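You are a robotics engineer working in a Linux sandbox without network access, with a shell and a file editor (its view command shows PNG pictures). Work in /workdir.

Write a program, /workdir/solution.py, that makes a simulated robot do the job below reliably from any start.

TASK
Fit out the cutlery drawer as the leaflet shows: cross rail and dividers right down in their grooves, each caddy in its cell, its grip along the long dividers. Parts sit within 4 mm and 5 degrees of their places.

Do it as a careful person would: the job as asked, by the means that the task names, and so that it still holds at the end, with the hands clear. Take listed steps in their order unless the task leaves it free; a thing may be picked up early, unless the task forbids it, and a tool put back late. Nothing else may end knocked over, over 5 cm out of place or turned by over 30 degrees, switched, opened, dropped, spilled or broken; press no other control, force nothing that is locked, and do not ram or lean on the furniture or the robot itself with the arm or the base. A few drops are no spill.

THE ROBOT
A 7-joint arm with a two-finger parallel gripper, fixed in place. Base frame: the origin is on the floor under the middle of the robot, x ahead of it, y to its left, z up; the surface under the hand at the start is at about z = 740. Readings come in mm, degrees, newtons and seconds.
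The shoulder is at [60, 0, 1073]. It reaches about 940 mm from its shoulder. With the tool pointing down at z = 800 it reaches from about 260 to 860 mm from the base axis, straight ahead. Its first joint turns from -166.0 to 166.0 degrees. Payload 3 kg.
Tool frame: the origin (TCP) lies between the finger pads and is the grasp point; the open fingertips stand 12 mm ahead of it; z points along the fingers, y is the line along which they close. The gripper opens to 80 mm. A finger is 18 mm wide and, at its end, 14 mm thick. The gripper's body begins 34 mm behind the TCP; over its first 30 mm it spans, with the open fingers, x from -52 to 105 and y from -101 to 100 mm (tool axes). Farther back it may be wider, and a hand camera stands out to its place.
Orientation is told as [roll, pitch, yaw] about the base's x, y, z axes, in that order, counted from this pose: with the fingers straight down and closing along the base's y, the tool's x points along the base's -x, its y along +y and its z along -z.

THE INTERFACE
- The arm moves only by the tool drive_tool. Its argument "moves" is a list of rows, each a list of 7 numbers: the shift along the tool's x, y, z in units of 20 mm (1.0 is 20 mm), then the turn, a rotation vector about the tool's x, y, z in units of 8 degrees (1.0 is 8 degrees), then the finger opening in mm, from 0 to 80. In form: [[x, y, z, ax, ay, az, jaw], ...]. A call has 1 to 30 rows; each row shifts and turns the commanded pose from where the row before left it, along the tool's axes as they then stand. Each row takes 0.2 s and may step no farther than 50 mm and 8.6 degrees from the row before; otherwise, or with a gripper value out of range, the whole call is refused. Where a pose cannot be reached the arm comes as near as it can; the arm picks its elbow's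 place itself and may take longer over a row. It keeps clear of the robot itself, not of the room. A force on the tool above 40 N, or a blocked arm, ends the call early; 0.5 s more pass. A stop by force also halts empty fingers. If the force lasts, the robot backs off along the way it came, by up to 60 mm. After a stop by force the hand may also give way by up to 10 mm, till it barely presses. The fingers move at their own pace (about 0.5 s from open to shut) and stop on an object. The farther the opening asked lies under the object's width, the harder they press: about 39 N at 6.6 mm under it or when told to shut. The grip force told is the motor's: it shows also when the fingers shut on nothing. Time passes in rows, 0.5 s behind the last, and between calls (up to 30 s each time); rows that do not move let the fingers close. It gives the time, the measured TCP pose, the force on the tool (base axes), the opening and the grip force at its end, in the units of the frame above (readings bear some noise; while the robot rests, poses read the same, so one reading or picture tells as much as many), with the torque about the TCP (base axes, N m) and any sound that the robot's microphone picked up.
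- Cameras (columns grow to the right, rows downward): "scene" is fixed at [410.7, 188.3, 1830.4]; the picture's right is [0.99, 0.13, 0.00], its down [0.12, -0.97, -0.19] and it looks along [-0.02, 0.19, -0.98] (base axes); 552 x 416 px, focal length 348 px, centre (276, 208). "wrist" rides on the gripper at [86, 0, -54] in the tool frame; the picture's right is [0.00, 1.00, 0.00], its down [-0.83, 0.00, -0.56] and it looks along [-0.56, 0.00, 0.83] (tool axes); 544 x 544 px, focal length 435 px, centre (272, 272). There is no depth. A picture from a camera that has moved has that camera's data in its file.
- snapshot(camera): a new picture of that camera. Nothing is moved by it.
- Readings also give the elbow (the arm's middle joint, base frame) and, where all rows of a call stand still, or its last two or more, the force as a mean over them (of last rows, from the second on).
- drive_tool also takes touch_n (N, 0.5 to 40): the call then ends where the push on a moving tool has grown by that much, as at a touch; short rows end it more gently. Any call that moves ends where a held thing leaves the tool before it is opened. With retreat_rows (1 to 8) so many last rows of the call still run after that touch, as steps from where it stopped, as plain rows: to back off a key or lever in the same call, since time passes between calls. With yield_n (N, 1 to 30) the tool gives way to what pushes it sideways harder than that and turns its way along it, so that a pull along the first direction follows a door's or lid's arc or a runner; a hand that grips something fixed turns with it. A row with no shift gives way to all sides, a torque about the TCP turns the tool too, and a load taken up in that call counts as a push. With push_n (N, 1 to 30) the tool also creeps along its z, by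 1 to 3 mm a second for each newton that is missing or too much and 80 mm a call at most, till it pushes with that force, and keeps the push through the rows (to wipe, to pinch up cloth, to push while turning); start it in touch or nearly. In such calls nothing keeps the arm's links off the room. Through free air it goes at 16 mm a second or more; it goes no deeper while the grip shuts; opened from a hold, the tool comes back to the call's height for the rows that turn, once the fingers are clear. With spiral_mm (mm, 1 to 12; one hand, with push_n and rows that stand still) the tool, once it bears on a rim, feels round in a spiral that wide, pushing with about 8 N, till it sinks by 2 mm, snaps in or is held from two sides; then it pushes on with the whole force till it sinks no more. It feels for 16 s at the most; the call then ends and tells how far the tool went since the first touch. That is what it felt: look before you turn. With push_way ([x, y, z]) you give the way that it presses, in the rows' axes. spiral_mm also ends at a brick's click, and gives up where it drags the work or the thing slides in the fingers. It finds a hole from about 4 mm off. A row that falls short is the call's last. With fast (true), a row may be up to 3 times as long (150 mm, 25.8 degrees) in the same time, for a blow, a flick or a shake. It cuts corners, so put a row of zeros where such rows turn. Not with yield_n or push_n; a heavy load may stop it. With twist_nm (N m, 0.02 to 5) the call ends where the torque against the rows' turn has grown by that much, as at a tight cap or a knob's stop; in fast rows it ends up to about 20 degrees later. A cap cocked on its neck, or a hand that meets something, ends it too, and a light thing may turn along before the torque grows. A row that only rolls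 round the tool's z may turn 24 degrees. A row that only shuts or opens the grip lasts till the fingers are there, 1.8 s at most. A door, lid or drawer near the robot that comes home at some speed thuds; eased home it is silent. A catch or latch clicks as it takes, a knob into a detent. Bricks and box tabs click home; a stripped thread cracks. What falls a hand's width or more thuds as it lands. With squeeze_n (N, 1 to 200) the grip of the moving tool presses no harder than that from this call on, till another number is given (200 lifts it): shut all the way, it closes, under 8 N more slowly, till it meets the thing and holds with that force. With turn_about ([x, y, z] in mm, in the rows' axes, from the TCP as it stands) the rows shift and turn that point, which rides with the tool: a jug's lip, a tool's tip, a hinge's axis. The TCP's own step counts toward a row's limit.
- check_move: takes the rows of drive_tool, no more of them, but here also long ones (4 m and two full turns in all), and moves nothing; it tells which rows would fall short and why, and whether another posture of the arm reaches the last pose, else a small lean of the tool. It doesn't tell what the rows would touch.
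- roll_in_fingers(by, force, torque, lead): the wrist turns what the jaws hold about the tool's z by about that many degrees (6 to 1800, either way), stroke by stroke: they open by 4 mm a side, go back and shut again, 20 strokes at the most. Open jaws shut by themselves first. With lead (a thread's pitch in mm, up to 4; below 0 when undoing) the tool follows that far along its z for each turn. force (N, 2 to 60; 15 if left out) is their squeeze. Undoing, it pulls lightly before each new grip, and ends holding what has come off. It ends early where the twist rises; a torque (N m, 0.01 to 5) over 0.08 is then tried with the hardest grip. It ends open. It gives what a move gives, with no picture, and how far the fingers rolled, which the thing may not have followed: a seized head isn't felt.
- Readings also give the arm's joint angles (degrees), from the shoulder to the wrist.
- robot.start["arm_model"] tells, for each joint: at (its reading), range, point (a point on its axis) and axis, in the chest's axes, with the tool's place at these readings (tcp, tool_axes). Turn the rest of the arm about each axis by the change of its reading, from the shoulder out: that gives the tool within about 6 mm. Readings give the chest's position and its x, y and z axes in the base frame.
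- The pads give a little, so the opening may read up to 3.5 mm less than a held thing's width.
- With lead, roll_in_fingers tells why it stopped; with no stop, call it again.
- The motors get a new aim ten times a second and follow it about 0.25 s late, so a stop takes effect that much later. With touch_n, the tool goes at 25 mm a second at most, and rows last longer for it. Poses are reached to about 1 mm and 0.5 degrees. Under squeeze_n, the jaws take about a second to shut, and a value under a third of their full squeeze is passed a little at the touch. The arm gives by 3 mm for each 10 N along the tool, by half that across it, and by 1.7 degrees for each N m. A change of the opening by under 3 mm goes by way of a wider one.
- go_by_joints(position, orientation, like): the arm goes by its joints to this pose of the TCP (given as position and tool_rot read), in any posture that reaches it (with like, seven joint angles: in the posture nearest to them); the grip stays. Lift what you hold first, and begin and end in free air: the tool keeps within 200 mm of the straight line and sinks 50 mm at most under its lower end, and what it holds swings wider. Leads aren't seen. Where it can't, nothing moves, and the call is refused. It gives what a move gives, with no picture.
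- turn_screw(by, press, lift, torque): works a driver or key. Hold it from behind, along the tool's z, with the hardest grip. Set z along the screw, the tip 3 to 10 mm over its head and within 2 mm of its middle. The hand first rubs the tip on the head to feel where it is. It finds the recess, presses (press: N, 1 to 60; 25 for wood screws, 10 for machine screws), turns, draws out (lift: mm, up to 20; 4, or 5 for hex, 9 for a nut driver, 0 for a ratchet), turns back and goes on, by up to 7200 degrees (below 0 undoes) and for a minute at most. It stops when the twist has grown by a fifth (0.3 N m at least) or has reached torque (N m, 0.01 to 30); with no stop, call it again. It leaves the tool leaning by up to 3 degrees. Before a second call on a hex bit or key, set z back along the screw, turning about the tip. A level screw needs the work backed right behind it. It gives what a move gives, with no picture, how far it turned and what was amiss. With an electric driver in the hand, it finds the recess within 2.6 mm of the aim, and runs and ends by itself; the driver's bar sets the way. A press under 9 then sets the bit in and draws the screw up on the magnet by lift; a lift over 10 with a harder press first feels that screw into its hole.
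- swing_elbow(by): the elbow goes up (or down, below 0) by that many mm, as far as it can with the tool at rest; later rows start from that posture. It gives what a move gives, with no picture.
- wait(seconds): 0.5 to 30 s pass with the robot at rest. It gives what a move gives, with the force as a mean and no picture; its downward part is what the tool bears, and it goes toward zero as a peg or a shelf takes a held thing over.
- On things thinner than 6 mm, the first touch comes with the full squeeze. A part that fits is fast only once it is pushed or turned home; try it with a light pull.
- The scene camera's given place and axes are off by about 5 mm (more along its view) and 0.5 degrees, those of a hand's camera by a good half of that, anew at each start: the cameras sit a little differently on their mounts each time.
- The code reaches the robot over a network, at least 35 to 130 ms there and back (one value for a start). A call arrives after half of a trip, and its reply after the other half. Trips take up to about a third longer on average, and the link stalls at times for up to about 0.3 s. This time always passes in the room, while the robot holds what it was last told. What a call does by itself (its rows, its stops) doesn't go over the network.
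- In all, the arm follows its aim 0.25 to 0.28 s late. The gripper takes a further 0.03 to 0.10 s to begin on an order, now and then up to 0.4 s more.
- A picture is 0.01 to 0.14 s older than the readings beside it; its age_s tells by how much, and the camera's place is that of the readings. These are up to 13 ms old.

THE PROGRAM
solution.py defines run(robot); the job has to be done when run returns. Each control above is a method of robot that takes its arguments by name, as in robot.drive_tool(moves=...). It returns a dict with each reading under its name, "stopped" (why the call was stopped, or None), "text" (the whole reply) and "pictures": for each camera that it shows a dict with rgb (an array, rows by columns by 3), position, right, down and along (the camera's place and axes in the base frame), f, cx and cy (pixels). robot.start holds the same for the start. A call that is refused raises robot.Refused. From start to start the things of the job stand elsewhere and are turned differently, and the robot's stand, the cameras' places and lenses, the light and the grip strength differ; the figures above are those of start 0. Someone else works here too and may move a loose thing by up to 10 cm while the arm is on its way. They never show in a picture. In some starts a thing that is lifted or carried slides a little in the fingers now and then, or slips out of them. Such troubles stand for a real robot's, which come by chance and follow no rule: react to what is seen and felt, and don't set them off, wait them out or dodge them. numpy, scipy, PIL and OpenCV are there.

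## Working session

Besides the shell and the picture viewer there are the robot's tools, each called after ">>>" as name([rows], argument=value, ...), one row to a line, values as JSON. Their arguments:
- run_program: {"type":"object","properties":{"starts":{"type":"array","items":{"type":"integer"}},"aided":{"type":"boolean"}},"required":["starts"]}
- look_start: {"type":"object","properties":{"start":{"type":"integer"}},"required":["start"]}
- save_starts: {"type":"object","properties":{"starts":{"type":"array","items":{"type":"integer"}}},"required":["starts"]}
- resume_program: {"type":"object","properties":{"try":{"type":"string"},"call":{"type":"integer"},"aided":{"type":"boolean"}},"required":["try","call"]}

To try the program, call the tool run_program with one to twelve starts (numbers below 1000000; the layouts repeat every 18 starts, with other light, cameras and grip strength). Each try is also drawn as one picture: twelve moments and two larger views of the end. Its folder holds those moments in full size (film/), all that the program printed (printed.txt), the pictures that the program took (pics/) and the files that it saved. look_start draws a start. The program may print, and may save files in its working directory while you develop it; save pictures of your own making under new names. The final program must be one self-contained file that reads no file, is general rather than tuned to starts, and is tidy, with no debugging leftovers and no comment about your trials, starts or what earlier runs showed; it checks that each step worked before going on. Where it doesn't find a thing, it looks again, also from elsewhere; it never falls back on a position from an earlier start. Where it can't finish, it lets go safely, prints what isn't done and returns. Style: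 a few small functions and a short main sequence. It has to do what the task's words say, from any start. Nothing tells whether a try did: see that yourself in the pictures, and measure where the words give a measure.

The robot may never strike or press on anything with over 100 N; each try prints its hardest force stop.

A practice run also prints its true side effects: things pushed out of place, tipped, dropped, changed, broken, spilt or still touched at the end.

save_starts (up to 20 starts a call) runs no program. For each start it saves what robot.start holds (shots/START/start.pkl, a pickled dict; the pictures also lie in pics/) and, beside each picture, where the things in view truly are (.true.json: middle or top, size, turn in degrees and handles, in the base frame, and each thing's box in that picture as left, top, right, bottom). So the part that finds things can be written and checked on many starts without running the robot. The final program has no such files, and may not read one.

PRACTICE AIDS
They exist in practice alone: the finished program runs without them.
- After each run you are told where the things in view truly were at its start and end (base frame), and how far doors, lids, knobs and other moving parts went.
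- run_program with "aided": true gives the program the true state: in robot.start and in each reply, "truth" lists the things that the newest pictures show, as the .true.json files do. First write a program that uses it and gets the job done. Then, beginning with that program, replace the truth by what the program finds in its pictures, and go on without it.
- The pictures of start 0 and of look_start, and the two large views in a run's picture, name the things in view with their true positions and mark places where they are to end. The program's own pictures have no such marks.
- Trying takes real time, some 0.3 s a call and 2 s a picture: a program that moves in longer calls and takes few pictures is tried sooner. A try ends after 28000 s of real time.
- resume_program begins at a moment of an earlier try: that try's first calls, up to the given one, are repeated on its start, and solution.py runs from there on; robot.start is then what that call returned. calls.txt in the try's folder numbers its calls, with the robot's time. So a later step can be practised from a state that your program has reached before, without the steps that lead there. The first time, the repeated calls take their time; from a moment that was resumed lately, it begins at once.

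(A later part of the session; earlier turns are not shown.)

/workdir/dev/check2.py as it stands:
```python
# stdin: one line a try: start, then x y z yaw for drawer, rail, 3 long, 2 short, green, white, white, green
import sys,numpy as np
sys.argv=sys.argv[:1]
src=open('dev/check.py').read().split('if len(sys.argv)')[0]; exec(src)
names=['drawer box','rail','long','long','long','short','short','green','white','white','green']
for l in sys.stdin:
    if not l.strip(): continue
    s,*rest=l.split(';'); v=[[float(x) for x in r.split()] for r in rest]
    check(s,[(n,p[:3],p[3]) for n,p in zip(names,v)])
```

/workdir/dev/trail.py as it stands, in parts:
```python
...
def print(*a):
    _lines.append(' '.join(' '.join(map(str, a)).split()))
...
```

>>> run_program(starts=[107,108,109,110,111,112,113,114,115,116,117,118])

```text
start 107: the program ran to its end; ended at 924 s after 573 calls; force stops 0; side effects: none; picture: runs/049_start107/film.png
truly, at the start (base frame, mm): cutlery drawer box middle [400.0, 567.0, 782.0], turned -47.0 degrees; notched cross rail middle [244.0, 725.0, 774.0], turned 44.0 degrees; long divider middle [139.0, 832.0, 774.0], turned 44.0 degrees; long divider middle [174.0, 796.0, 774.0], turned 44.0 degrees; long divider middle [209.0, 761.0, 774.0], turned 44.0 degrees; short divider middle [503.0, 248.0, 774.0], turned 42.0 degrees; short divider middle [557.0, 189.0, 774.0], turned 42.0 degrees; green caddy middle [588.0, 298.0, 775.0], turned -70.0 degrees; white caddy middle [689.0, 213.0, 775.0], turned 17.0 degrees; white caddy middle [637.0, 438.0, 775.0], turned -86.0 degrees; green caddy middle [741.0, 310.0, 775.0], turned -175.0 degrees; cutlery drawer parts board middle [608.0, 289.0, 752.0], turned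 -48.0 degrees
truly, at the end (base frame, mm): cutlery drawer box middle [400.0, 567.0, 782.0], turned -47.0 degrees; notched cross rail middle [468.0, 631.0, 773.0], turned 133.0 degrees; long divider middle [464.0, 537.0, 773.0], turned 43.0 degrees; long divider middle [374.0, 632.0, 773.0], turned 43.0 degrees; long divider middle [418.0, 585.0, 773.0], turned 43.0 degrees; short divider middle [367.0, 582.0, 773.0], turned 133.0 degrees; short divider middle [412.0, 534.0, 773.0], turned 133.0 degrees; green caddy middle [426.0, 727.0, 774.0], turned -47.0 degrees; white caddy middle [517.0, 632.0, 774.0], turned -47.0 degrees; white caddy middle [471.0, 679.0, 774.0], turned 133.0 degrees; green caddy middle [562.0, 583.0, 774.0], turned 133.0 degrees; cutlery drawer parts board middle [191.0, 778.0, 752.0], turned -46.0 degrees; cutlery drawer leaflet middle [606.0, 826.0, 873.0], turned -44.0 degrees; cutlery drawer parts board middle [608.0, 289.0, 752.0], turned -48.0 degrees
truly, parts that move: brown spares box left lid wing turns from 90 (shut) to 0 (open) degrees: 0 at the start, 0 to 0 on the way, 0 at the end; brown spares box tuck flap turns from 90 (shut) to 0 (open) degrees: -0 at the start, -0 to -0 on the way, -0 at the end; brown spares box lid turns from 90 (shut) to 0 (open) degrees: -0 at the start, -0 to -0 on the way, -0 at the end

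start 108: the program ran to its end; ended at 906 s after 563 calls; force stops 0; side effects: none; picture: runs/049_start108/film.png
truly, at the start (base frame, mm): cutlery drawer box middle [462.0, 475.0, 782.0], turned -45.0 degrees; notched cross rail middle [290.0, 646.0, 774.0], turned 53.0 degrees; long divider middle [170.0, 736.0, 774.0], turned 53.0 degrees; long divider middle [210.0, 706.0, 774.0], turned 53.0 degrees; long divider middle [250.0, 676.0, 774.0], turned 53.0 degrees; short divider middle [555.0, 203.0, 774.0], turned 44.0 degrees; short divider middle [611.0, 146.0, 774.0], turned 44.0 degrees; green caddy middle [669.0, 337.0, 775.0], turned 175.0 degrees; white caddy middle [726.0, 196.0, 775.0], turned 82.0 degrees; white caddy middle [760.0, 450.0, 766.0], turned -161.0 degrees; green caddy middle [829.0, 388.0, 766.0], turned -144.0 degrees; cutlery drawer parts board middle [230.0, 691.0, 752.0], turned -37.0 degrees
truly, at the end (base frame, mm): cutlery drawer box middle [462.0, 476.0, 782.0], turned -45.0 degrees; notched cross rail middle [528.0, 541.0, 773.0], turned 135.0 degrees; long divider middle [527.0, 446.0, 773.0], turned 45.0 degrees; long divider middle [434.0, 540.0, 773.0], turned 45.0 degrees; long divider middle [479.0, 494.0, 773.0], turned 45.0 degrees; short divider middle [428.0, 489.0, 773.0], turned 135.0 degrees; short divider middle [474.0, 443.0, 773.0], turned 135.0 degrees; green caddy middle [484.0, 636.0, 774.0], turned 134.0 degrees; white caddy middle [577.0, 543.0, 774.0], turned 135.0 degrees; white caddy middle [530.0, 590.0, 774.0], turned 135.0 degrees; green caddy middle [623.0, 496.0, 774.0], turned 135.0 degrees; cutlery drawer parts board middle [230.0, 691.0, 752.0], turned -37.0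 degrees; cutlery drawer leaflet middle [672.0, 761.0, 873.0], turned -50.0 degrees; cutlery drawer parts board middle [659.0, 248.0, 752.0], turned -46.0 degrees
truly, parts that move: brown spares box tuck flap turns from 90 (shut) to 0 (open) degrees: -0 at the start, -0 to -0 on the way, -0 at the end; brown spares box left lid wing turns from 90 (shut) to 0 (open) degrees: 0 at the start, 0 to 0 on the way, 0 at the end; brown spares box lid turns from 90 (shut) to 0 (open) degrees: -0 at the start, -0 to -0 on the way, -0 at the end

start 109: the program ran to its end; ended at 834 s after 530 calls; force stops 0; side effects: none; picture: runs/049_start109/film.png
truly, at the start (base frame, mm): cutlery drawer box middle [398.0, 582.0, 782.0], turned -44.0 degrees; notched cross rail middle [189.0, 701.0, 774.0], turned 47.0 degrees; long divider middle [80.0, 804.0, 774.0], turned 47.0 degrees; long divider middle [116.0, 770.0, 774.0], turned 47.0 degrees; long divider middle [153.0, 736.0, 774.0], turned 47.0 degrees; short divider middle [509.0, 261.0, 774.0], turned 37.0 degrees; short divider middle [557.0, 198.0, 774.0], turned 37.0 degrees; green caddy middle [587.0, 333.0, 775.0], turned -53.0 degrees; white caddy middle [711.0, 187.0, 772.0], turned 20.0 degrees; white caddy middle [662.0, 390.0, 775.0], turned -53.0 degrees; green caddy middle [786.0, 304.0, 775.0], turned -177.0 degrees
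truly, at the end (base frame, mm): cutlery drawer box middle [397.0, 582.0, 782.0], turned -44.0 degrees; notched cross rail middle [462.0, 649.0, 773.0], turned 136.0 degrees; long divider middle [463.0, 554.0, 773.0], turned 46.0 degrees; long divider middle [368.0, 646.0, 773.0], turned 46.0 degrees; long divider middle [415.0, 600.0, 773.0], turned 46.0 degrees; short divider middle [363.0, 594.0, 773.0], turned 136.0 degrees; short divider middle [411.0, 548.0, 773.0], turned 136.0 degrees; green caddy middle [416.0, 743.0, 774.0], turned 136.0 degrees; white caddy middle [511.0, 652.0, 774.0], turned -44.0 degrees; white caddy middle [463.0, 697.0, 774.0], turned -44.0 degrees; green caddy middle [558.0, 606.0, 774.0], turned 136.0 degrees; cutlery drawer leaflet middle [635.0, 807.0, 873.0], turned -41.0 degrees; cutlery drawer parts board middle [135.0, 753.0, 752.0], turned -43.0 degrees; cutlery drawer parts board middle [617.0, 293.0, 752.0], turned -53.0 degrees

start 110: the program ran to its end; ended at 908 s after 569 calls; force stops 0; side effects: none; picture: runs/049_start110/film.png
truly, at the start (base frame, mm): cutlery drawer box middle [472.0, 502.0, 782.0], turned 131.0 degrees; notched cross rail middle [276.0, 651.0, 774.0], turned 51.0 degrees; long divider middle [160.0, 746.0, 774.0], turned 51.0 degrees; long divider middle [199.0, 714.0, 774.0], turned 51.0 degrees; long divider middle [237.0, 683.0, 774.0], turned 51.0 degrees; short divider middle [559.0, 212.0, 774.0], turned 45.0 degrees; short divider middle [615.0, 156.0, 774.0], turned 45.0 degrees; green caddy middle [626.0, 293.0, 775.0], turned -45.0 degrees; white caddy middle [697.0, 223.0, 775.0], turned -45.0 degrees; white caddy middle [701.0, 392.0, 775.0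], turned -140.0 degrees; green caddy middle [775.0, 249.0, 775.0], turned -135.0 degrees; cutlery drawer parts board middle [661.0, 258.0, 752.0], turned -45.0 degrees
truly, at the end (base frame, mm): cutlery drawer box middle [471.0, 502.0, 782.0], turned 131.0 degrees; notched cross rail middle [401.0, 441.0, 773.0], turned 131.0 degrees; long divider middle [409.0, 535.0, 773.0], turned -139.0 degrees; long divider middle [495.0, 436.0, 773.0], turned -139.0 degrees; long divider middle [452.0, 486.0, 773.0], turned -139.0 degrees; short divider middle [503.0, 487.0, 773.0], turned 131.0 degrees; short divider middle [461.0, 537.0, 773.0], turned 131.0 degrees; green caddy middle [439.0, 344.0, 774.0], turned 131.0 degrees; white caddy middle [352.0, 443.0, 774.0], turned 131.0 degrees; white caddy middle [395.0, 393.0, 774.0], turned -49.0 degrees; green caddy middle [309.0, 493.0, 774.0], turned 131.0 degrees; cutlery drawer parts board middle [218.0, 698.0, 752.0], turned -39.0 degrees; cutlery drawer parts board middle [661.0, 258.0, 752.0], turned -45.0 degrees
truly, parts that move: brown spares box left lid wing turns from 90 (shut) to 0 (open) degrees: 0 at the start, 0 to 0 on the way, 0 at the end; brown spares box tuck flap turns from 90 (shut) to 0 (open) degrees: -0 at the start, -0 to -0 on the way, -0 at the end

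start 111: the program ran to its end; ended at 1018 s after 611 calls; force stops 0; side effects: none; picture: runs/049_start111/film.png
truly, at the start (base frame, mm): cutlery drawer box middle [389.0, 428.0, 782.0], turned -43.0 degrees; notched cross rail middle [195.0, 564.0, 774.0], turned 45.0 degrees; long divider middle [89.0, 671.0, 774.0], turned 45.0 degrees; long divider middle [124.0, 636.0, 774.0], turned 45.0 degrees; long divider middle [160.0, 600.0, 774.0], turned 45.0 degrees; short divider middle [488.0, 141.0, 774.0], turned 45.0 degrees; short divider middle [544.0, 85.0, 774.0], turned 45.0 degrees; green caddy middle [528.0, 212.0, 775.0], turned 123.0 degrees; white caddy middle [651.0, 102.0, 775.0], turned 126.0 degrees; white caddy middle [614.0, 355.0, 775.0], turned 14.0 degrees; green caddy middle [769.0, 245.0, 772.0], turned -152.0 degrees; cutlery drawer parts board middle [590.0, 187.0, 752.0], turned -45.0 degrees
truly, at the end (base frame, mm): cutlery drawer box middle [389.0, 429.0, 782.0], turned -42.0 degrees; notched cross rail middle [452.0, 497.0, 773.0], turned 138.0 degrees; long divider middle [455.0, 402.0, 773.0], turned 48.0 degrees; long divider middle [357.0, 491.0, 773.0], turned 47.0 degrees; long divider middle [406.0, 447.0, 773.0], turned 47.0 degrees; short divider middle [354.0, 440.0, 773.0], turned 138.0 degrees; short divider middle [403.0, 395.0, 773.0], turned 137.0 degrees; green caddy middle [403.0, 590.0, 774.0], turned 138.0 degrees; white caddy middle [500.0, 501.0, 774.0], turned 138.0 degrees; white caddy middle [450.0, 546.0, 774.0], turned -42.0 degrees; green caddy middle [547.0, 456.0, 774.0], turned 138.0 degrees; cutlery drawer parts board middle [142.0, 618.0, 752.0], turned -45.0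 degrees; cutlery drawer leaflet middle [631.0, 681.0, 873.0], turned -42.0 degrees; cutlery drawer parts board middle [591.0, 187.0, 752.0], turned -45.0 degrees
truly, parts that move: brown spares box left lid wing turns from 90 (shut) to 0 (open) degrees: 0 at the start, 0 to 0 on the way, 0 at the end; brown spares box tuck flap turns from 90 (shut) to 0 (open) degrees: -0 at the start, -0 to -0 on the way, -0 at the end; brown spares box lid turns from 90 (shut) to 0 (open) degrees: -0 at the start, -0 to -0 on the way, -0 at the end; brown spares box left back ear turns from 90 (shut) to 0 (open) degrees: 0 at the start, 0 to 0 on the way, 0 at the end

start 112: the program ran to its end; ended at 1854 s after 993 calls; force stops 1, the hardest at 40 N; side effects: none; picture: runs/049_start112/film.png
truly, at the start (base frame, mm): cutlery drawer box middle [299.0, 410.0, 782.0], turned -44.0 degrees; notched cross rail middle [109.0, 551.0, 774.0], turned 44.0 degrees; long divider middle [4.0, 658.0, 774.0], turned 44.0 degrees; long divider middle [39.0, 622.0, 774.0], turned 44.0 degrees; long divider middle [74.0, 586.0, 774.0], turned 44.0 degrees; short divider middle [425.0, 121.0, 774.0], turned 46.0 degrees; short divider middle [483.0, 66.0, 774.0], turned 46.0 degrees; green caddy middle [511.0, 206.0, 775.0], turned 135.0 degrees; white caddy middle [654.0, 91.0, 772.0], turned 36.0 degrees; white caddy middle [497.0, 294.0, 775.0], turned -50.0 degrees; green caddy middle [653.0, 213.0, 775.0], turned 62.0 degrees; cutlery drawer leaflet middle [586.0, 657.0, 873.0], turned -53.0 degrees; cutlery drawer parts board middle [527.0, 169.0, 752.0], turned -44.0 degrees
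truly, at the end (base frame, mm): cutlery drawer box middle [299.0, 411.0, 782.0], turned -44.0 degrees; notched cross rail middle [363.0, 478.0, 773.0], turned 136.0 degrees; long divider middle [268.0, 475.0, 773.0], turned 46.0 degrees; long divider middle [363.0, 384.0, 773.0], turned 46.0 degrees; long divider middle [316.0, 429.0, 773.0], turned 46.0 degrees; short divider middle [264.0, 423.0, 773.0], turned 136.0 degrees; short divider middle [312.0, 378.0, 773.0], turned 137.0 degrees; green caddy middle [316.0, 573.0, 774.0], turned 136.0 degrees; white caddy middle [411.0, 482.0, 774.0], turned 136.0 degrees; white caddy middle [363.0, 527.0, 774.0], turned -44.0 degrees; green caddy middle [459.0, 436.0, 774.0], turned 136.0 degrees; cutlery drawer parts board middle [47.0, 611.0, 752.0], turned -46.0 degrees; cutlery drawer leaflet middle [586.0, 657.0, 873.0], turned -53.0 degrees; cutlery drawer parts board middle [527.0, 169.0, 752.0], turned -44.0 degrees
truly, parts that move: brown spares box left lid wing turns from 90 (shut) to 0 (open) degrees: 0 at the start, 0 to 0 on the way, 0 at the end; brown spares box tuck flap turns from 90 (shut) to 0 (open) degrees: -0 at the start, -0 to -0 on the way, -0 at the end; brown spares box left back ear turns from 90 (shut) to 0 (open) degrees: 0 at the start, 0 to 0 on the way, 0 at the end

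start 113: the program ran to its end; ended at 964 s after 589 calls; force stops 0; side effects: none; picture: runs/049_start113/film.png
truly, at the start (base frame, mm): cutlery drawer box middle [382.0, 490.0, 782.0], turned -42.0 degrees; notched cross rail middle [200.0, 644.0, 774.0], turned 44.0 degrees; long divider middle [95.0, 751.0, 774.0], turned 44.0 degrees; long divider middle [130.0, 715.0, 774.0], turned 44.0 degrees; long divider middle [165.0, 680.0, 774.0], turned 44.0 degrees; short divider middle [488.0, 212.0, 774.0], turned 45.0 degrees; short divider middle [544.0, 156.0, 774.0], turned 45.0 degrees; green caddy middle [549.0, 328.0, 775.0], turned -146.0 degrees; white caddy middle [653.0, 195.0, 775.0], turned -73.0 degrees; white caddy middle [656.0, 450.0, 771.0], turned -90.0 degrees; green caddy middle [744.0, 290.0, 775.0], turned 93.0 degrees; cutlery drawer parts board middle [590.0, 258.0, 752.0], turned -45.0 degrees
truly, at the end (base frame, mm): cutlery drawer box middle [382.0, 491.0, 782.0], turned -41.0 degrees; notched cross rail middle [443.0, 560.0, 773.0], turned 139.0 degrees; long divider middle [448.0, 465.0, 773.0], turned 49.0 degrees; long divider middle [349.0, 553.0, 773.0], turned 49.0 degrees; long divider middle [398.0, 510.0, 773.0], turned 49.0 degrees; short divider middle [347.0, 501.0, 773.0], turned 139.0 degrees; short divider middle [396.0, 458.0, 773.0], turned 138.0 degrees; green caddy middle [540.0, 522.0, 774.0], turned 139.0 degrees; white caddy middle [492.0, 566.0, 774.0], turned -42.0 degrees; white caddy middle [442.0, 609.0, 774.0], turned -41.0 degrees; green caddy middle [392.0, 652.0, 774.0], turned 138.0 degrees; cutlery drawer leaflet middle [652.0, 668.0, 873.0], turned -45.0 degrees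; cutlery drawer parts board middle [147.0, 698.0, 752.0], turned -46.0 degrees; cutlery drawer parts board middle [590.0, 258.0, 752.0], turned -45.0 degrees
truly, parts that move: brown spares box left lid wing turns from 90 (shut) to 0 (open) degrees: 0 at the start, 0 to 0 on the way, 0 at the end; brown spares box tuck flap turns from 90 (shut) to 0 (open) degrees: -0 at the start, -0 to -0 on the way, -0 at the end; brown spares box lid turns from 90 (shut) to 0 (open) degrees: -0 at the start, -0 to -0 on the way, -0 at the end

start 114: the program ran to its end; ended at 810 s after 517 calls; force stops 0; side effects: none; picture: runs/049_start114/film.png
truly, at the start (base frame, mm): cutlery drawer box middle [260.0, 443.0, 782.0], turned -44.0 degrees; notched cross rail middle [136.0, 651.0, 774.0], turned 49.0 degrees; long divider middle [23.0, 750.0, 774.0], turned 49.0 degrees; long divider middle [61.0, 717.0, 774.0], turned 49.0 degrees; long divider middle [98.0, 684.0, 774.0], turned 49.0 degrees; short divider middle [405.0, 125.0, 774.0], turned 52.0 degrees; short divider middle [468.0, 76.0, 774.0], turned 52.0 degrees; green caddy middle [478.0, 188.0, 775.0], turned 91.0 degrees; white caddy middle [600.0, 236.0, 775.0], turned -65.0 degrees; white caddy middle [497.0, 348.0, 775.0], turned -161.0 degrees; green caddy middle [645.0, 337.0, 766.0], turned -100.0 degrees; cutlery drawer parts board middle [501.0, 183.0, 752.0], turned -38.0 degrees
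truly, at the end (base frame, mm): cutlery drawer box middle [261.0, 443.0, 782.0], turned -44.0 degrees; notched cross rail middle [326.0, 510.0, 773.0], turned 136.0 degrees; long divider middle [326.0, 415.0, 773.0], turned 46.0 degrees; long divider middle [231.0, 507.0, 773.0], turned 46.0 degrees; long divider middle [279.0, 461.0, 773.0], turned 46.0 degrees; short divider middle [227.0, 455.0, 773.0], turned 136.0 degrees; short divider middle [274.0, 409.0, 773.0], turned 136.0 degrees; green caddy middle [280.0, 604.0, 774.0], turned 135.0 degrees; white caddy middle [374.0, 511.0, 774.0], turned -45.0 degrees; white caddy middle [327.0, 559.0, 774.0], turned 135.0 degrees; green caddy middle [423.0, 466.0, 774.0], turned -45.0 degrees; cutlery drawer parts board middle [79.0, 701.0, 752.0], turned -41.0 degrees; cutlery drawer leaflet middle [464.0, 749.0, 873.0], turned -51.0 degrees; cutlery drawer parts board middle [501.0, 183.0, 752.0], turned -38.0 degrees
truly, parts that move: brown spares box tuck flap turns from 90 (shut) to 0 (open) degrees: -0 at the start, -0 to -0 on the way, -0 at the end; brown spares box left lid wing turns from 90 (shut) to 0 (open) degrees: 0 at the start, 0 to 0 on the way, 0 at the end; brown spares box lid turns from 90 (shut) to 0 (open) degrees: -0 at the start, -0 to -0 on the way, -0 at the end

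start 115: the program ran to its end; ended at 881 s after 552 calls; force stops 0; side effects: none; picture: runs/049_start115/film.png
truly, at the start (base frame, mm): cutlery drawer box middle [436.0, 625.0, 782.0], turned -45.0 degrees; notched cross rail middle [240.0, 758.0, 774.0], turned 52.0 degrees; long divider middle [122.0, 851.0, 774.0], turned 52.0 degrees; long divider middle [162.0, 820.0, 774.0], turned 52.0 degrees; long divider middle [201.0, 789.0, 774.0], turned 52.0 degrees; short divider middle [510.0, 311.0, 774.0], turned 43.0 degrees; short divider middle [564.0, 252.0, 774.0], turned 43.0 degrees; green caddy middle [587.0, 370.0, 775.0], turned 112.0 degrees; white caddy middle [659.0, 281.0, 775.0], turned -132.0 degrees; white caddy middle [622.0, 511.0, 775.0], turned 146.0 degrees; green caddy middle [716.0, 338.0, 775.0], turned 120.0 degrees
truly, at the end (base frame, mm): cutlery drawer box middle [409.0, 595.0, 782.0], turned -47.0 degrees; notched cross rail middle [477.0, 659.0, 773.0], turned 133.0 degrees; long divider middle [473.0, 564.0, 773.0], turned 43.0 degrees; long divider middle [383.0, 660.0, 773.0], turned 43.0 degrees; long divider middle [427.0, 612.0, 773.0], turned 43.0 degrees; short divider middle [376.0, 609.0, 773.0], turned 133.0 degrees; short divider middle [421.0, 561.0, 773.0], turned 134.0 degrees; green caddy middle [434.0, 754.0, 774.0], turned -47.0 degrees; white caddy middle [524.0, 658.0, 774.0], turned 133.0 degrees; white caddy middle [481.0, 708.0, 774.0], turned 133.0 degrees; green caddy middle [570.0, 611.0, 774.0], turned -47.0 degrees; cutlery drawer parts board middle [181.0, 805.0, 752.0], turned -38.0 degrees; cutlery drawer parts board middle [614.0, 353.0, 752.0], turned -47.0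 degrees; cutlery drawer leaflet middle [624.0, 906.0, 873.0], turned -45.0 degrees
truly, parts that move: brown spares box left lid wing turns from 90 (shut) to 0 (open) degrees: 0 at the start, 0 to 0 on the way, 0 at the end

start 116: the program ran to its end; ended at 804 s after 512 calls; force stops 0; side effects: none; picture: runs/049_start116/film.png
truly, at the start (base frame, mm): cutlery drawer box middle [378.0, 419.0, 782.0], turned -44.0 degrees; notched cross rail middle [225.0, 597.0, 774.0], turned 44.0 degrees; long divider middle [120.0, 705.0, 774.0], turned 44.0 degrees; long divider middle [155.0, 669.0, 774.0], turned 44.0 degrees; long divider middle [190.0, 633.0, 774.0], turned 44.0 degrees; short divider middle [488.0, 141.0, 774.0], turned 45.0 degrees; short divider middle [544.0, 85.0, 774.0], turned 45.0 degrees; green caddy middle [477.0, 204.0, 775.0], turned 151.0 degrees; white caddy middle [636.0, 108.0, 775.0], turned -111.0 degrees; white caddy middle [643.0, 328.0, 775.0], turned 11.0 degrees; green caddy middle [726.0, 182.0, 775.0], turned 158.0 degrees; cutlery drawer parts board middle [590.0, 187.0, 752.0], turned -45.0 degrees
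truly, at the end (base frame, mm): cutlery drawer box middle [379.0, 419.0, 782.0], turned -44.0 degrees; notched cross rail middle [444.0, 486.0, 773.0], turned 136.0 degrees; long divider middle [444.0, 391.0, 773.0], turned 46.0 degrees; long divider middle [349.0, 483.0, 773.0], turned 46.0 degrees; long divider middle [396.0, 438.0, 773.0], turned 46.0 degrees; short divider middle [345.0, 432.0, 773.0], turned 136.0 degrees; short divider middle [392.0, 386.0, 773.0], turned 136.0 degrees; green caddy middle [397.0, 580.0, 774.0], turned 136.0 degrees; white caddy middle [492.0, 488.0, 774.0], turned -45.0 degrees; white caddy middle [446.0, 534.0, 774.0], turned -44.0 degrees; green caddy middle [540.0, 442.0, 774.0], turned 135.0 degrees; cutlery drawer leaflet middle [623.0, 620.0, 873.0], turned -46.0 degrees; cutlery drawer parts board middle [173.0, 651.0, 752.0], turned -46.0 degrees; cutlery drawer parts board middle [590.0, 187.0, 752.0], turned -45.0 degrees
truly, parts that move: brown spares box left lid wing turns from 90 (shut) to 0 (open) degrees: 0 at the start, 0 to 0 on the way, 0 at the end; brown spares box tuck flap turns from 90 (shut) to 0 (open) degrees: -0 at the start, -0 to -0 on the way, -0 at the end; brown spares box left back ear turns from 90 (shut) to 0 (open) degrees: 0 at the start, 0 to 0 on the way, 0 at the end

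start 117: the program ran to its end; ended at 810 s after 530 calls; force stops 0; side effects: none; picture: runs/049_start117/film.png
truly, at the start (base frame, mm): cutlery drawer box middle [271.0, 514.0, 782.0], turned -40.0 degrees; notched cross rail middle [106.0, 682.0, 774.0], turned 46.0 degrees; long divider middle [-2.0, 786.0, 774.0], turned 46.0 degrees; long divider middle [34.0, 751.0, 774.0], turned 46.0 degrees; long divider middle [70.0, 716.0, 774.0], turned 46.0 degrees; short divider middle [420.0, 216.0, 774.0], turned 51.0 degrees; short divider middle [483.0, 166.0, 774.0], turned 51.0 degrees; green caddy middle [447.0, 319.0, 775.0], turned -119.0 degrees; white caddy middle [595.0, 171.0, 775.0], turned -75.0 degrees; white caddy middle [539.0, 378.0, 775.0], turned -39.0 degrees; green caddy middle [687.0, 300.0, 775.0], turned 162.0 degrees; cutlery drawer parts board middle [518.0, 273.0, 752.0], turned -39.0 degrees
truly, at the end (base frame, mm): cutlery drawer box middle [272.0, 515.0, 782.0], turned -40.0 degrees; notched cross rail middle [331.0, 586.0, 773.0], turned 140.0 degrees; long divider middle [339.0, 492.0, 773.0], turned 50.0 degrees; long divider middle [237.0, 577.0, 773.0], turned 50.0 degrees; long divider middle [288.0, 534.0, 773.0], turned 50.0 degrees; short divider middle [238.0, 525.0, 773.0], turned 140.0 degrees; short divider middle [288.0, 482.0, 773.0], turned 140.0 degrees; green caddy middle [278.0, 677.0, 774.0], turned -40.0 degrees; white caddy middle [380.0, 593.0, 774.0], turned -40.0 degrees; white caddy middle [329.0, 635.0, 774.0], turned -40.0 degrees; green caddy middle [431.0, 550.0, 774.0], turned 140.0 degrees; cutlery drawer parts board middle [52.0, 734.0, 752.0], turned -44.0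 degrees; cutlery drawer leaflet middle [487.0, 805.0, 873.0], turned -37.0 degrees; cutlery drawer parts board middle [517.0, 273.0, 752.0], turned -39.0 degrees
truly, parts that move: brown spares box left lid wing turns from 90 (shut) to 0 (open) degrees: 0 at the start, 0 to 0 on the way, 0 at the end; brown spares box tuck flap turns from 90 (shut) to 0 (open) degrees: -0 at the start, -0 to -0 on the way, -0 at the end; brown spares box left back ear turns from 90 (shut) to 0 (open) degrees: 0 at the start, 0 to 0 on the way, 0 at the end; brown spares box lid turns from 90 (shut) to 0 (open) degrees: -0 at the start, -0 to -0 on the way, -0 at the end

start 118: the program ran to its end; ended at 813 s after 515 calls; force stops 0; side effects: none; picture: runs/049_start118/film.png
truly, at the start (base frame, mm): cutlery drawer box middle [347.0, 510.0, 782.0], turned 139.0 degrees; notched cross rail middle [185.0, 700.0, 774.0], turned 48.0 degrees; long divider middle [73.0, 800.0, 774.0], turned 48.0 degrees; long divider middle [110.0, 767.0, 774.0], turned 48.0 degrees; long divider middle [147.0, 733.0, 774.0], turned 48.0 degrees; short divider middle [453.0, 247.0, 774.0], turned 45.0 degrees; short divider middle [509.0, 191.0, 774.0], turned 45.0 degrees; green caddy middle [520.0, 329.0, 775.0], turned -45.0 degrees; white caddy middle [585.0, 151.0, 775.0], turned -83.0 degrees; white caddy middle [587.0, 396.0, 775.0], turned -45.0 degrees; green caddy middle [677.0, 297.0, 775.0], turned -90.0 degrees; cutlery drawer parts board middle [555.0, 293.0, 752.0], turned -45.0 degrees
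truly, at the end (base frame, mm): cutlery drawer box middle [347.0, 510.0, 782.0], turned 139.0 degrees; notched cross rail middle [286.0, 439.0, 773.0], turned 139.0 degrees; long divider middle [280.0, 534.0, 773.0], turned -131.0 degrees; long divider middle [379.0, 447.0, 773.0], turned -131.0 degrees; long divider middle [330.0, 490.0, 773.0], turned -131.0 degrees; short divider middle [381.0, 499.0, 773.0], turned 139.0 degrees; short divider middle [331.0, 542.0, 773.0], turned 139.0 degrees; green caddy middle [338.0, 348.0, 774.0], turned 139.0 degrees; white caddy middle [237.0, 434.0, 774.0], turned 139.0 degrees; white caddy middle [288.0, 390.0, 774.0], turned 139.0 degrees; green caddy middle [188.0, 479.0, 774.0], turned 138.0 degrees; cutlery drawer parts board middle [555.0, 293.0, 752.0], turned -45.0 degrees; cutlery drawer parts board middle [129.0, 750.0, 752.0], turned -42.0 degrees; cutlery drawer leaflet middle [560.0, 747.0, 873.0], turned -42.0 degrees
truly, parts that move: brown spares box left lid wing turns from 90 (shut) to 0 (open) degrees: 0 at the start, 0 to 0 on the way, 0 at the end; brown spares box tuck flap turns from 90 (shut) to 0 (open) degrees: -0 at the start, -0 to -0 on the way, -0 at the end
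```

```bash
cd /workdir; python3 dev/check2.py <<'EOF'
107;400 567 782 -47;468 631 773 133;464 537 773 43;374 632 773 43;418 585 773 43;367 582 773 133;412 534 773 133;426 727 774 -47;517 632 774 -47;471 679 774 133;562 583 774 133
108;462 476 782 -45;528 541 773 135;527 446 773 45;434 540 773 45;479 494 773 45;428 489 773 135;474 443 773 135;484 636 774 134;577 543 774 135;530 590 774 135;623 496 774 135
109;397 582 782 -44;462 649 773 136;463 554 773 46;368 646 773 46;415 600 773 46;363 594 773 136;411 548 773 136;416 743 774 136;511 652 774 -44;463 697 774 -44;558 606 774 136
110;471 502 782 131;401 441 773 131;409 535 773 -139;495 436 773 -139;452 486 773 -139;503 487 773 131;461 537 773 131;439 344 774 131;352 443 774 131;395 393 774 -49;309 493 774 131
111;389 429 782 -42;452 497 773 138;455 402 773 48;357 491 773 47;406 447 773 47;354 440 773 138;403 395 773 137;403 590 774 138;500 501 774 138;450 546 774 -42;547 456 774 138
112;299 411 782 -44;363 478 773 136;268 475 773 46;363 384 773 46;316 429 773 46;264 423 773 136;312 378 773 137;316 573 774 136;411 482 774 136;363 527 774 -44;459 436 774 136
113;382 491 782 -41;443 560 773 139;448 465 773 49;349 553 773 49;398 510 773 49;347 501 773 139;396 458 773 138;540 522 774 139;492 566 774 -42;442 609 774 -41;392 652 774 138
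114;261 443 782 -44;326 510 773 136;326 415 773 46;231 507 773 46;279 461 773 46;227 455 773 136;274 409 773 136;280 604 774 135;374 511 774 -45;327 559 774 135;423 466 774 -45
115;409 595 782 -47;477 659 773 133;473 564 773 43;383 660 773 43;427 612 773 43;376 609 773 133;421 561 773 134;434 754 774 -47;524 658 774 133;481 708 774 133;570 611 774 -47
116;379 419 782 -44;444 486 773 136;444 391 773 46;349 483 773 46;396 438 773 46;345 432 773 136;392 386 773 136;397 580 774 136;492 488 774 -45;446 534 774 -44;540 442 774 135
117;272 515 782 -40;331 586 773 140;339 492 773 50;237 577 773 50;288 534 773 50;238 525 773 140;288 482 773 140;278 677 774 -40;380 593 774 -40;329 635 774 -40;431 550 774 140
118;347 510 782 139;286 439 773 139;280 534 773 -131;379 447 773 -131;330 490 773 -131;381 499 773 139;331 542 773 139;338 348 774 139;237 434 774 139;288 390 774 139;188 479 774 138
EOF
cat runs/049_start*/printed.txt
python3 - <<'EOF'
import glob,itertools
for r in sorted(glob.glob('runs/04[89]_start*'),key=lambda r:int(r.split('start')[1])):
    L=[l.split() for l in open(r+'/calls.txt')]
    s=[];n=0
    for l in L:
        if l[3]=='snapshot': s.append(str(n)); n=0
        else: n+=1
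    print(r.split('start')[1],len(s),' '.join(s))
EOF
```

```text
107 10 of 10; worst 2.0 mm, 0 deg
108 10 of 10; worst 1.6 mm, 1 deg
109 10 of 10; worst 1.6 mm, 0 deg
110 10 of 10; worst 1.1 mm, 0 deg
111 10 of 10; worst 2.2 mm, 1 deg
112 10 of 10; worst 2.0 mm, 1 deg
113 10 of 10; worst 1.6 mm, 1 deg
114 10 of 10; worst 1.9 mm, 1 deg
115 10 of 10; worst 1.8 mm, 1 deg
116 10 of 10; worst 1.8 mm, 1 deg
117 10 of 10; worst 1.2 mm, 0 deg
118 10 of 10; worst 1.7 mm, 1 deg
95 76 0 1 1 1 1 1 1 1 1 1 2 5 2 1 33 1 3 6 2 1 48 1 3 6 2 1 40 1 3 5 2 1 39 1 2 1 1 2 5 2 1 27 1 3 4 2 1 28 1 2 1 1 2 7 2 1 26 1 3 5 2 1 25 1 3 4 2 1 26 1 3 4 2 1 27 1
96 77 0 1 1 1 1 1 1 1 1 1 1 2 5 2 1 33 1 3 4 2 1 39 1 3 5 2 1 40 1 3 4 2 1 41 1 2 1 1 2 5 2 1 27 1 3 5 2 1 28 1 2 1 1 2 5 2 1 26 1 3 4 2 1 27 1 3 6 2 1 27 1 3 6 2 1 25 1
97 84 0 1 1 1 1 1 1 6 1 1 1 1 1 1 1 2 5 2 1 36 1 3 5 2 1 38 1 3 5 2 1 38 1 3 6 2 1 38 1 2 1 1 2 6 2 1 29 1 2 1 1 2 4 2 1 29 1 2 1 1 2 7 2 1 26 1 3 5 3 1 26 1 3 5 2 1 25 1 3 7 2 1 26 1
98 131 0 1 1 1 1 1 1 1 1 1 1 2 4 2 1 34 1 3 5 2 1 38 1 3 5 2 1 38 1 3 4 5 1 2 1 1 1 1 1 6 1 2 1 1 1 1 1 6 1 2 1 1 1 1 1 15 1 1 20 9 1 2 1 1 1 1 1 20 15 1 1 1 1 2 1 1 1 1 1 25 4 2 1 40 1 2 1 1 2 4 2 1 28 1 3 1 1 1 2 5 2 1 27 1 2 1 1 2 5 2 1 26 1 3 5 2 1 25 1 3 5 2 1 26 1 3 4 2 1 26 1
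99 91 0 1 1 1 1 1 1 1 1 2 5 2 1 32 1 3 4 4 1 2 1 1 2 7 2 1 39 1 3 2 1 1 1 2 6 2 1 38 1 3 6 2 1 44 1 2 1 1 2 5 2 1 28 1 3 5 2 1 27 1 2 1 1 2 6 2 1 26 1 3 2 5 2 1 26 1 3 5 2 1 25 1 2 1 1 2 6 2 1 26 1
100 75 0 1 1 1 1 1 1 1 1 2 5 2 1 32 1 3 6 2 1 38 1 3 6 2 1 36 1 3 4 2 1 40 1 2 1 1 2 6 2 1 30 1 3 6 2 1 30 1 2 1 1 2 4 2 1 25 1 3 5 2 1 25 1 3 4 2 1 25 1 3 7 2 1 25 1
101 75 0 1 1 1 1 1 1 1 1 2 4 2 1 41 1 3 6 2 1 39 1 3 5 2 1 38 1 3 5 2 1 38 1 2 1 1 2 6 2 1 30 1 3 5 2 1 28 1 2 1 1 2 6 2 1 26 1 3 5 2 1 26 1 3 5 2 1 25 1 3 4 2 1 26 1
102 75 0 1 1 1 1 1 1 1 1 2 5 2 1 33 1 3 7 2 1 40 1 3 5 2 1 38 1 3 7 2 1 39 1 2 1 1 2 5 2 1 30 1 3 6 2 1 27 1 2 1 1 2 7 2 1 26 1 3 5 2 1 26 1 3 6 2 1 25 1 3 5 2 1 26 1
103 90 0 1 1 1 1 1 1 1 1 1 1 1 2 7 2 1 33 1 3 4 2 1 51 1 3 7 2 1 39 1 3 5 4 1 2 1 1 2 6 2 1 40 1 2 1 1 2 4 2 1 28 1 3 7 2 1 29 1 2 1 1 2 7 2 1 25 1 3 5 2 1 26 1 3 4 2 1 1 1 1 1 1 27 1 3 7 2 1 26 1
104 101 0 1 1 1 1 1 1 1 1 2 5 4 1 2 1 1 2 4 2 1 32 1 3 4 2 1 41 1 3 4 2 1 41 1 3 7 2 1 39 1 2 1 1 2 6 2 1 27 1 3 5 2 1 1 8 5 2 1 29 1 2 1 1 2 7 2 1 26 1 3 5 2 1 27 1 2 1 1 15 1 2 1 1 1 1 1 18 4 2 1 27 1 2 1 1 2 5 2 1 25 1
105 75 0 1 1 1 1 1 1 1 1 2 5 2 1 34 1 3 7 2 1 50 1 3 4 2 1 39 1 3 7 2 1 42 1 2 1 1 2 7 2 1 28 1 3 7 2 1 28 1 2 1 1 2 6 2 1 26 1 3 7 2 1 25 1 3 4 2 1 26 1 3 7 2 1 26 1
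106 80 0 1 1 1 1 1 1 1 1 1 2 5 2 1 33 1 3 5 2 1 41 1 3 4 2 1 39 1 3 5 2 1 37 1 2 1 1 2 5 2 1 28 1 3 7 2 1 28 1 2 1 1 2 4 2 1 26 1 3 5 2 1 26 1 3 2 6 2 1 25 1 2 1 1 2 4 2 1 26 1
107 91 0 1 1 1 1 1 1 1 1 2 5 2 1 32 1 3 4 2 1 40 1 3 7 2 1 38 1 3 5 2 1 39 1 2 1 1 2 4 2 1 27 1 3 7 2 1 28 1 2 1 1 2 7 2 1 25 1 3 6 2 1 0 6 1 2 1 1 2 5 2 1 26 1 3 9 1 2 1 1 2 6 2 1 25 1 3 5 2 1 25 1
108 87 0 1 1 1 1 1 1 1 1 2 5 2 1 32 1 3 5 2 1 40 1 3 4 2 1 40 1 3 5 2 1 37 1 2 1 1 2 5 2 1 28 1 3 4 2 1 26 1 2 1 1 2 5 2 1 26 1 2 1 1 16 5 2 1 26 1 2 1 1 1 1 1 16 4 2 1 26 1 2 1 1 2 4 2 1 25 1
109 75 0 1 1 1 1 1 1 1 1 2 4 2 1 33 1 3 5 2 1 49 1 3 7 2 1 38 1 3 5 2 1 40 1 2 1 1 2 5 2 1 28 1 3 5 2 1 28 1 2 1 1 2 6 2 1 26 1 3 6 2 1 26 1 3 4 2 1 25 1 3 5 2 1 26 1
110 89 0 1 1 1 1 1 1 1 1 2 6 2 1 34 1 3 5 2 1 39 1 3 5 2 1 37 1 3 5 5 1 2 1 1 2 6 2 1 38 1 2 1 1 2 5 2 1 28 1 3 7 2 1 27 1 2 1 1 2 5 2 1 28 1 3 4 2 1 26 1 3 5 2 1 26 1 3 4 5 1 2 1 1 2 7 2 1 25 1
111 106 0 1 1 1 1 1 1 1 1 1 1 1 2 5 2 1 32 1 3 6 2 1 41 1 3 7 4 1 2 1 1 2 4 2 1 39 1 3 5 2 1 38 1 2 1 1 2 4 2 1 26 1 3 4 2 1 27 1 2 1 1 2 4 4 1 2 1 1 2 4 2 1 26 1 3 4 2 1 26 1 3 2 6 2 1 25 1 2 1 1 2 1 1 1 1 1 2 1 1 2 17 4 2 1 26 1
112 202 0 1 1 1 1 1 1 1 1 1 1 2 4 4 1 2 1 1 2 4 2 1 32 1 3 5 2 1 38 1 3 4 4 1 2 1 1 2 5 5 1 2 1 1 1 1 1 2 4 2 1 38 1 2 1 1 1 1 1 1 1 2 1 1 1 1 1 6 1 2 1 1 1 1 1 6 1 2 1 1 1 1 1 6 1 2 1 1 1 1 1 6 1 2 1 1 1 1 1 6 1 2 1 1 1 1 1 11 1 2 1 1 1 1 1 15 1 1 14 18 1 1 1 1 2 1 1 1 1 1 38 1 2 1 1 1 1 1 14 18 1 1 1 1 2 1 1 1 1 1 10 17 1 1 24 4 2 1 41 1 2 1 1 2 5 2 1 29 1 3 4 2 1 26 1 2 1 1 2 5 2 1 25 1 3 4 2 1 26 1 3 4 2 1 26 1 3 5 2 1 26 1
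113 98 0 1 1 1 1 1 1 1 1 1 1 1 2 7 5 1 2 1 1 2 5 2 1 36 1 3 5 2 1 42 1 3 7 2 1 38 1 3 5 2 1 40 1 2 1 1 2 5 2 1 28 1 3 6 2 1 29 1 2 1 1 2 2 5 2 1 26 1 3 5 2 1 25 1 3 6 2 1 25 1 2 1 1 2 1 1 1 1 1 2 1 1 2 5 2 1 26 1
114 75 0 1 1 1 1 1 1 1 1 2 5 2 1 32 1 3 5 2 1 39 1 3 4 2 1 39 1 3 5 2 1 42 1 2 1 1 2 4 2 1 27 1 3 5 2 1 29 1 2 1 1 2 6 2 1 26 1 3 4 2 1 26 1 3 6 2 1 25 1 3 4 2 1 25 1
115 86 0 1 1 1 1 1 1 6 1 1 1 1 1 1 1 2 6 2 1 31 1 3 4 2 1 38 1 3 5 2 1 39 1 3 5 2 1 38 1 2 1 1 2 5 2 1 27 1 3 5 2 1 1 8 5 2 1 28 1 2 1 1 2 5 2 1 25 1 3 5 3 1 25 1 3 5 2 1 26 1 3 4 3 1 26 1
116 75 0 1 1 1 1 1 1 1 1 2 4 2 1 35 1 3 5 2 1 37 1 3 6 2 1 38 1 3 4 2 1 38 1 2 1 1 2 4 2 1 27 1 3 5 2 1 27 1 2 1 1 2 5 2 1 25 1 3 4 2 1 26 1 3 7 2 1 26 1 3 4 2 1 26 1
117 78 0 1 1 1 1 1 1 1 1 1 1 1 2 7 2 1 31 1 3 5 2 1 47 1 3 4 2 1 39 1 3 4 2 1 40 1 2 1 1 2 5 2 1 27 1 3 5 2 1 28 1 2 1 1 2 5 2 1 26 1 3 5 2 1 25 1 3 4 2 1 26 1 3 7 2 1 25 1
118 76 0 1 1 1 1 1 1 1 1 1 2 6 2 1 32 1 3 5 2 1 38 1 3 5 2 1 38 1 3 6 2 1 38 1 2 1 1 2 4 2 1 27 1 3 4 2 1 27 1 2 1 1 2 5 2 1 26 1 3 5 2 1 26 1 3 4 2 1 28 1 3 5 2 1 25 1
```

View /workdir/runs/049_start112/film.png

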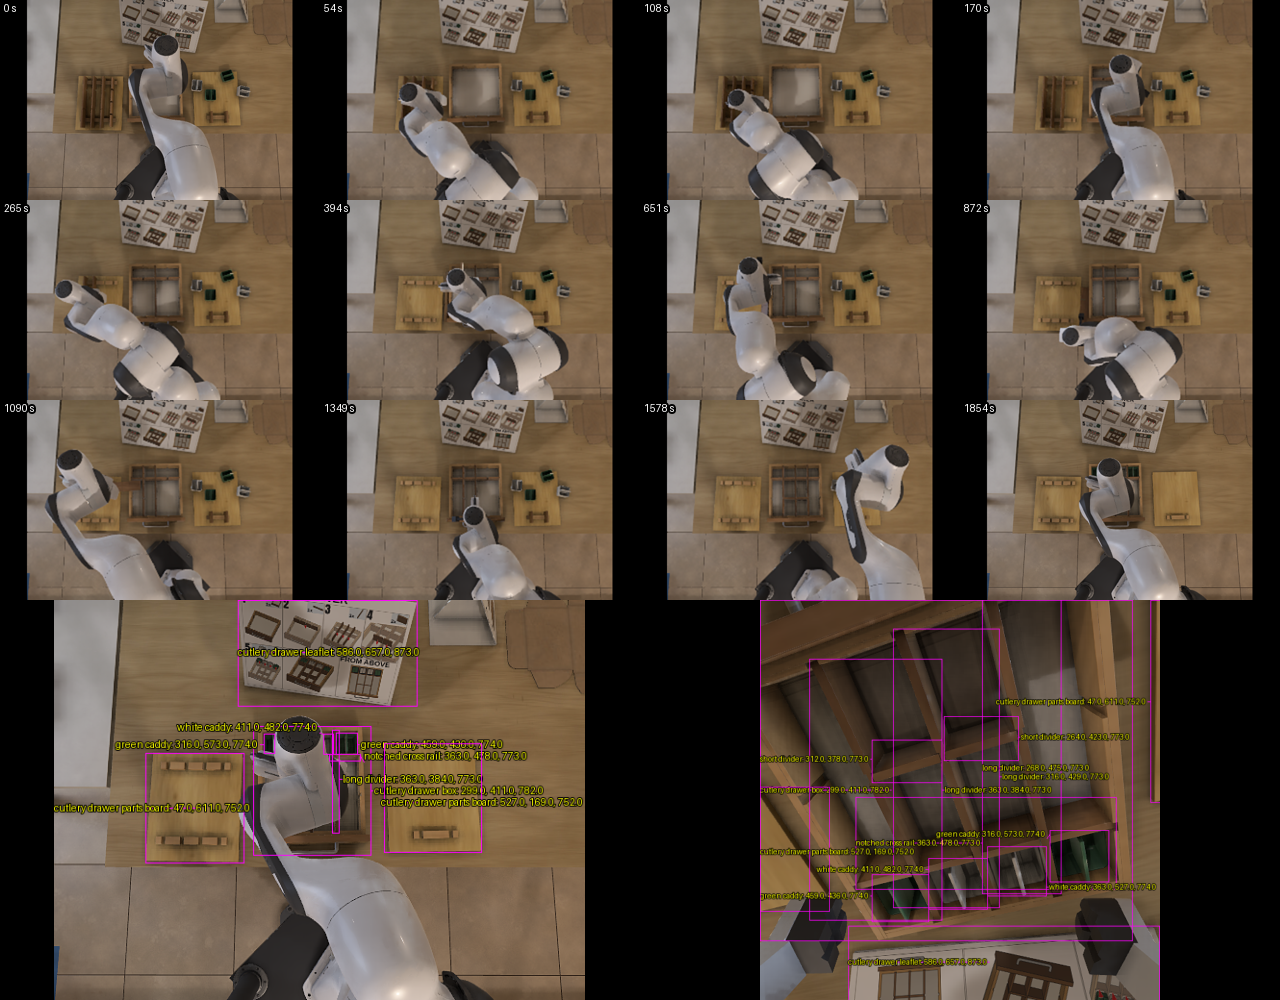

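```bash
cd /workdir; python3 - <<'EOF'
import glob
from PIL import Image,ImageDraw
tiles=[]
for r in sorted(glob.glob('runs/04[89]_start*'),key=lambda r:int(r.split('start')[1])):
    L=[l.split() for l in open(r+'/calls.txt')]
    s=[];n=0
    for l in L:
        if l[3]=='snapshot': s.append(n); n=0
        else: n+=1
    fs=sorted((f for f in glob.glob(r+'/pics/*.png') if not f.split('/')[-1].startswith('000_')),key=lambda f:int(f.split('/')[-1].split('_')[0]))
    for i in range(10,len(s)-4):
        ev=None
        if 4<=s[i]<=7 and s[i+1] in (4,5) and s[i+2]==1 and s[i-1] in (2,3): ev=('lift',i,i+4)
        elif s[i]==0 and s[i+1]==6: ev=('carry',i,i+4)
        elif s[i]==1 and s[i+1]==8: ev=('slid',i-3,i-1)
        elif s[i]==3 and s[i+1]==9: ev=('miss',i,i+4)
        if ev:
            t=Image.new('RGB',(520,260))
            for k in (1,2): t.paste(Image.open(fs[ev[k]]).convert('RGB').resize((256,256)),(256*(k-1),0))
            ImageDraw.Draw(t).text((3,3),f"{r.split('start')[1]} {ev[0]} {i}",fill=(255,255,0)); tiles.append(t); print(r,ev)
W=Image.new('RGB',(1560,260*((len(tiles)+2)//3)))
for i,t in enumerate(tiles): W.paste(t,(520*(i%3),260*(i//3)))
W.save('/tmp/m.png')
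EOF
```

```text
runs/048_start98 ('lift', 30, 34)
runs/048_start99 ('lift', 16, 20)
runs/048_start103 ('lift', 31, 35)
runs/048_start104 ('lift', 10, 14)
runs/048_start104 ('slid', 50, 52)
runs/049_start107 ('carry', 61, 65)
runs/049_start107 ('miss', 73, 77)
runs/049_start110 ('lift', 28, 32)
runs/049_start110 ('lift', 77, 81)
runs/049_start111 ('lift', 25, 29)
runs/049_start111 ('lift', 62, 66)
runs/049_start112 ('lift', 12, 16)
runs/049_start112 ('lift', 31, 35)
runs/049_start112 ('lift', 38, 42)
runs/049_start113 ('lift', 13, 17)
runs/049_start115 ('slid', 49, 51)
```

View /tmp/m.png

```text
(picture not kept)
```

```bash
cd /workdir; cmp solution.py runs/049_start118/solution.py && echo identical; grep -nE 'print\(|open\(|truth|pickle|import |\.save|TODO|debug' solution.py; python3 -m pyflakes solution.py 2>&1 | head; python3 - <<'EOF'
import ast,re
s=open('/workdir/solution.py').read()
for n in ast.walk(ast.parse(s)):
    if isinstance(n,(ast.FunctionDef,ast.ClassDef)) and len(re.findall(r'\b'+n.name+r'\b',s))<2: print('unused',n.name)
EOF
```

```text
identical
6:import contextlib
7:import functools
8:import itertools
10:import cv2
11:import numpy as np
12:from scipy import fft
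13:from scipy.spatial.transform import Rotation
1302:        print(f"Not done, because {reason}. Still to be put in: {', '.join(left)}.")
python3.13: No module named pyflakes
```

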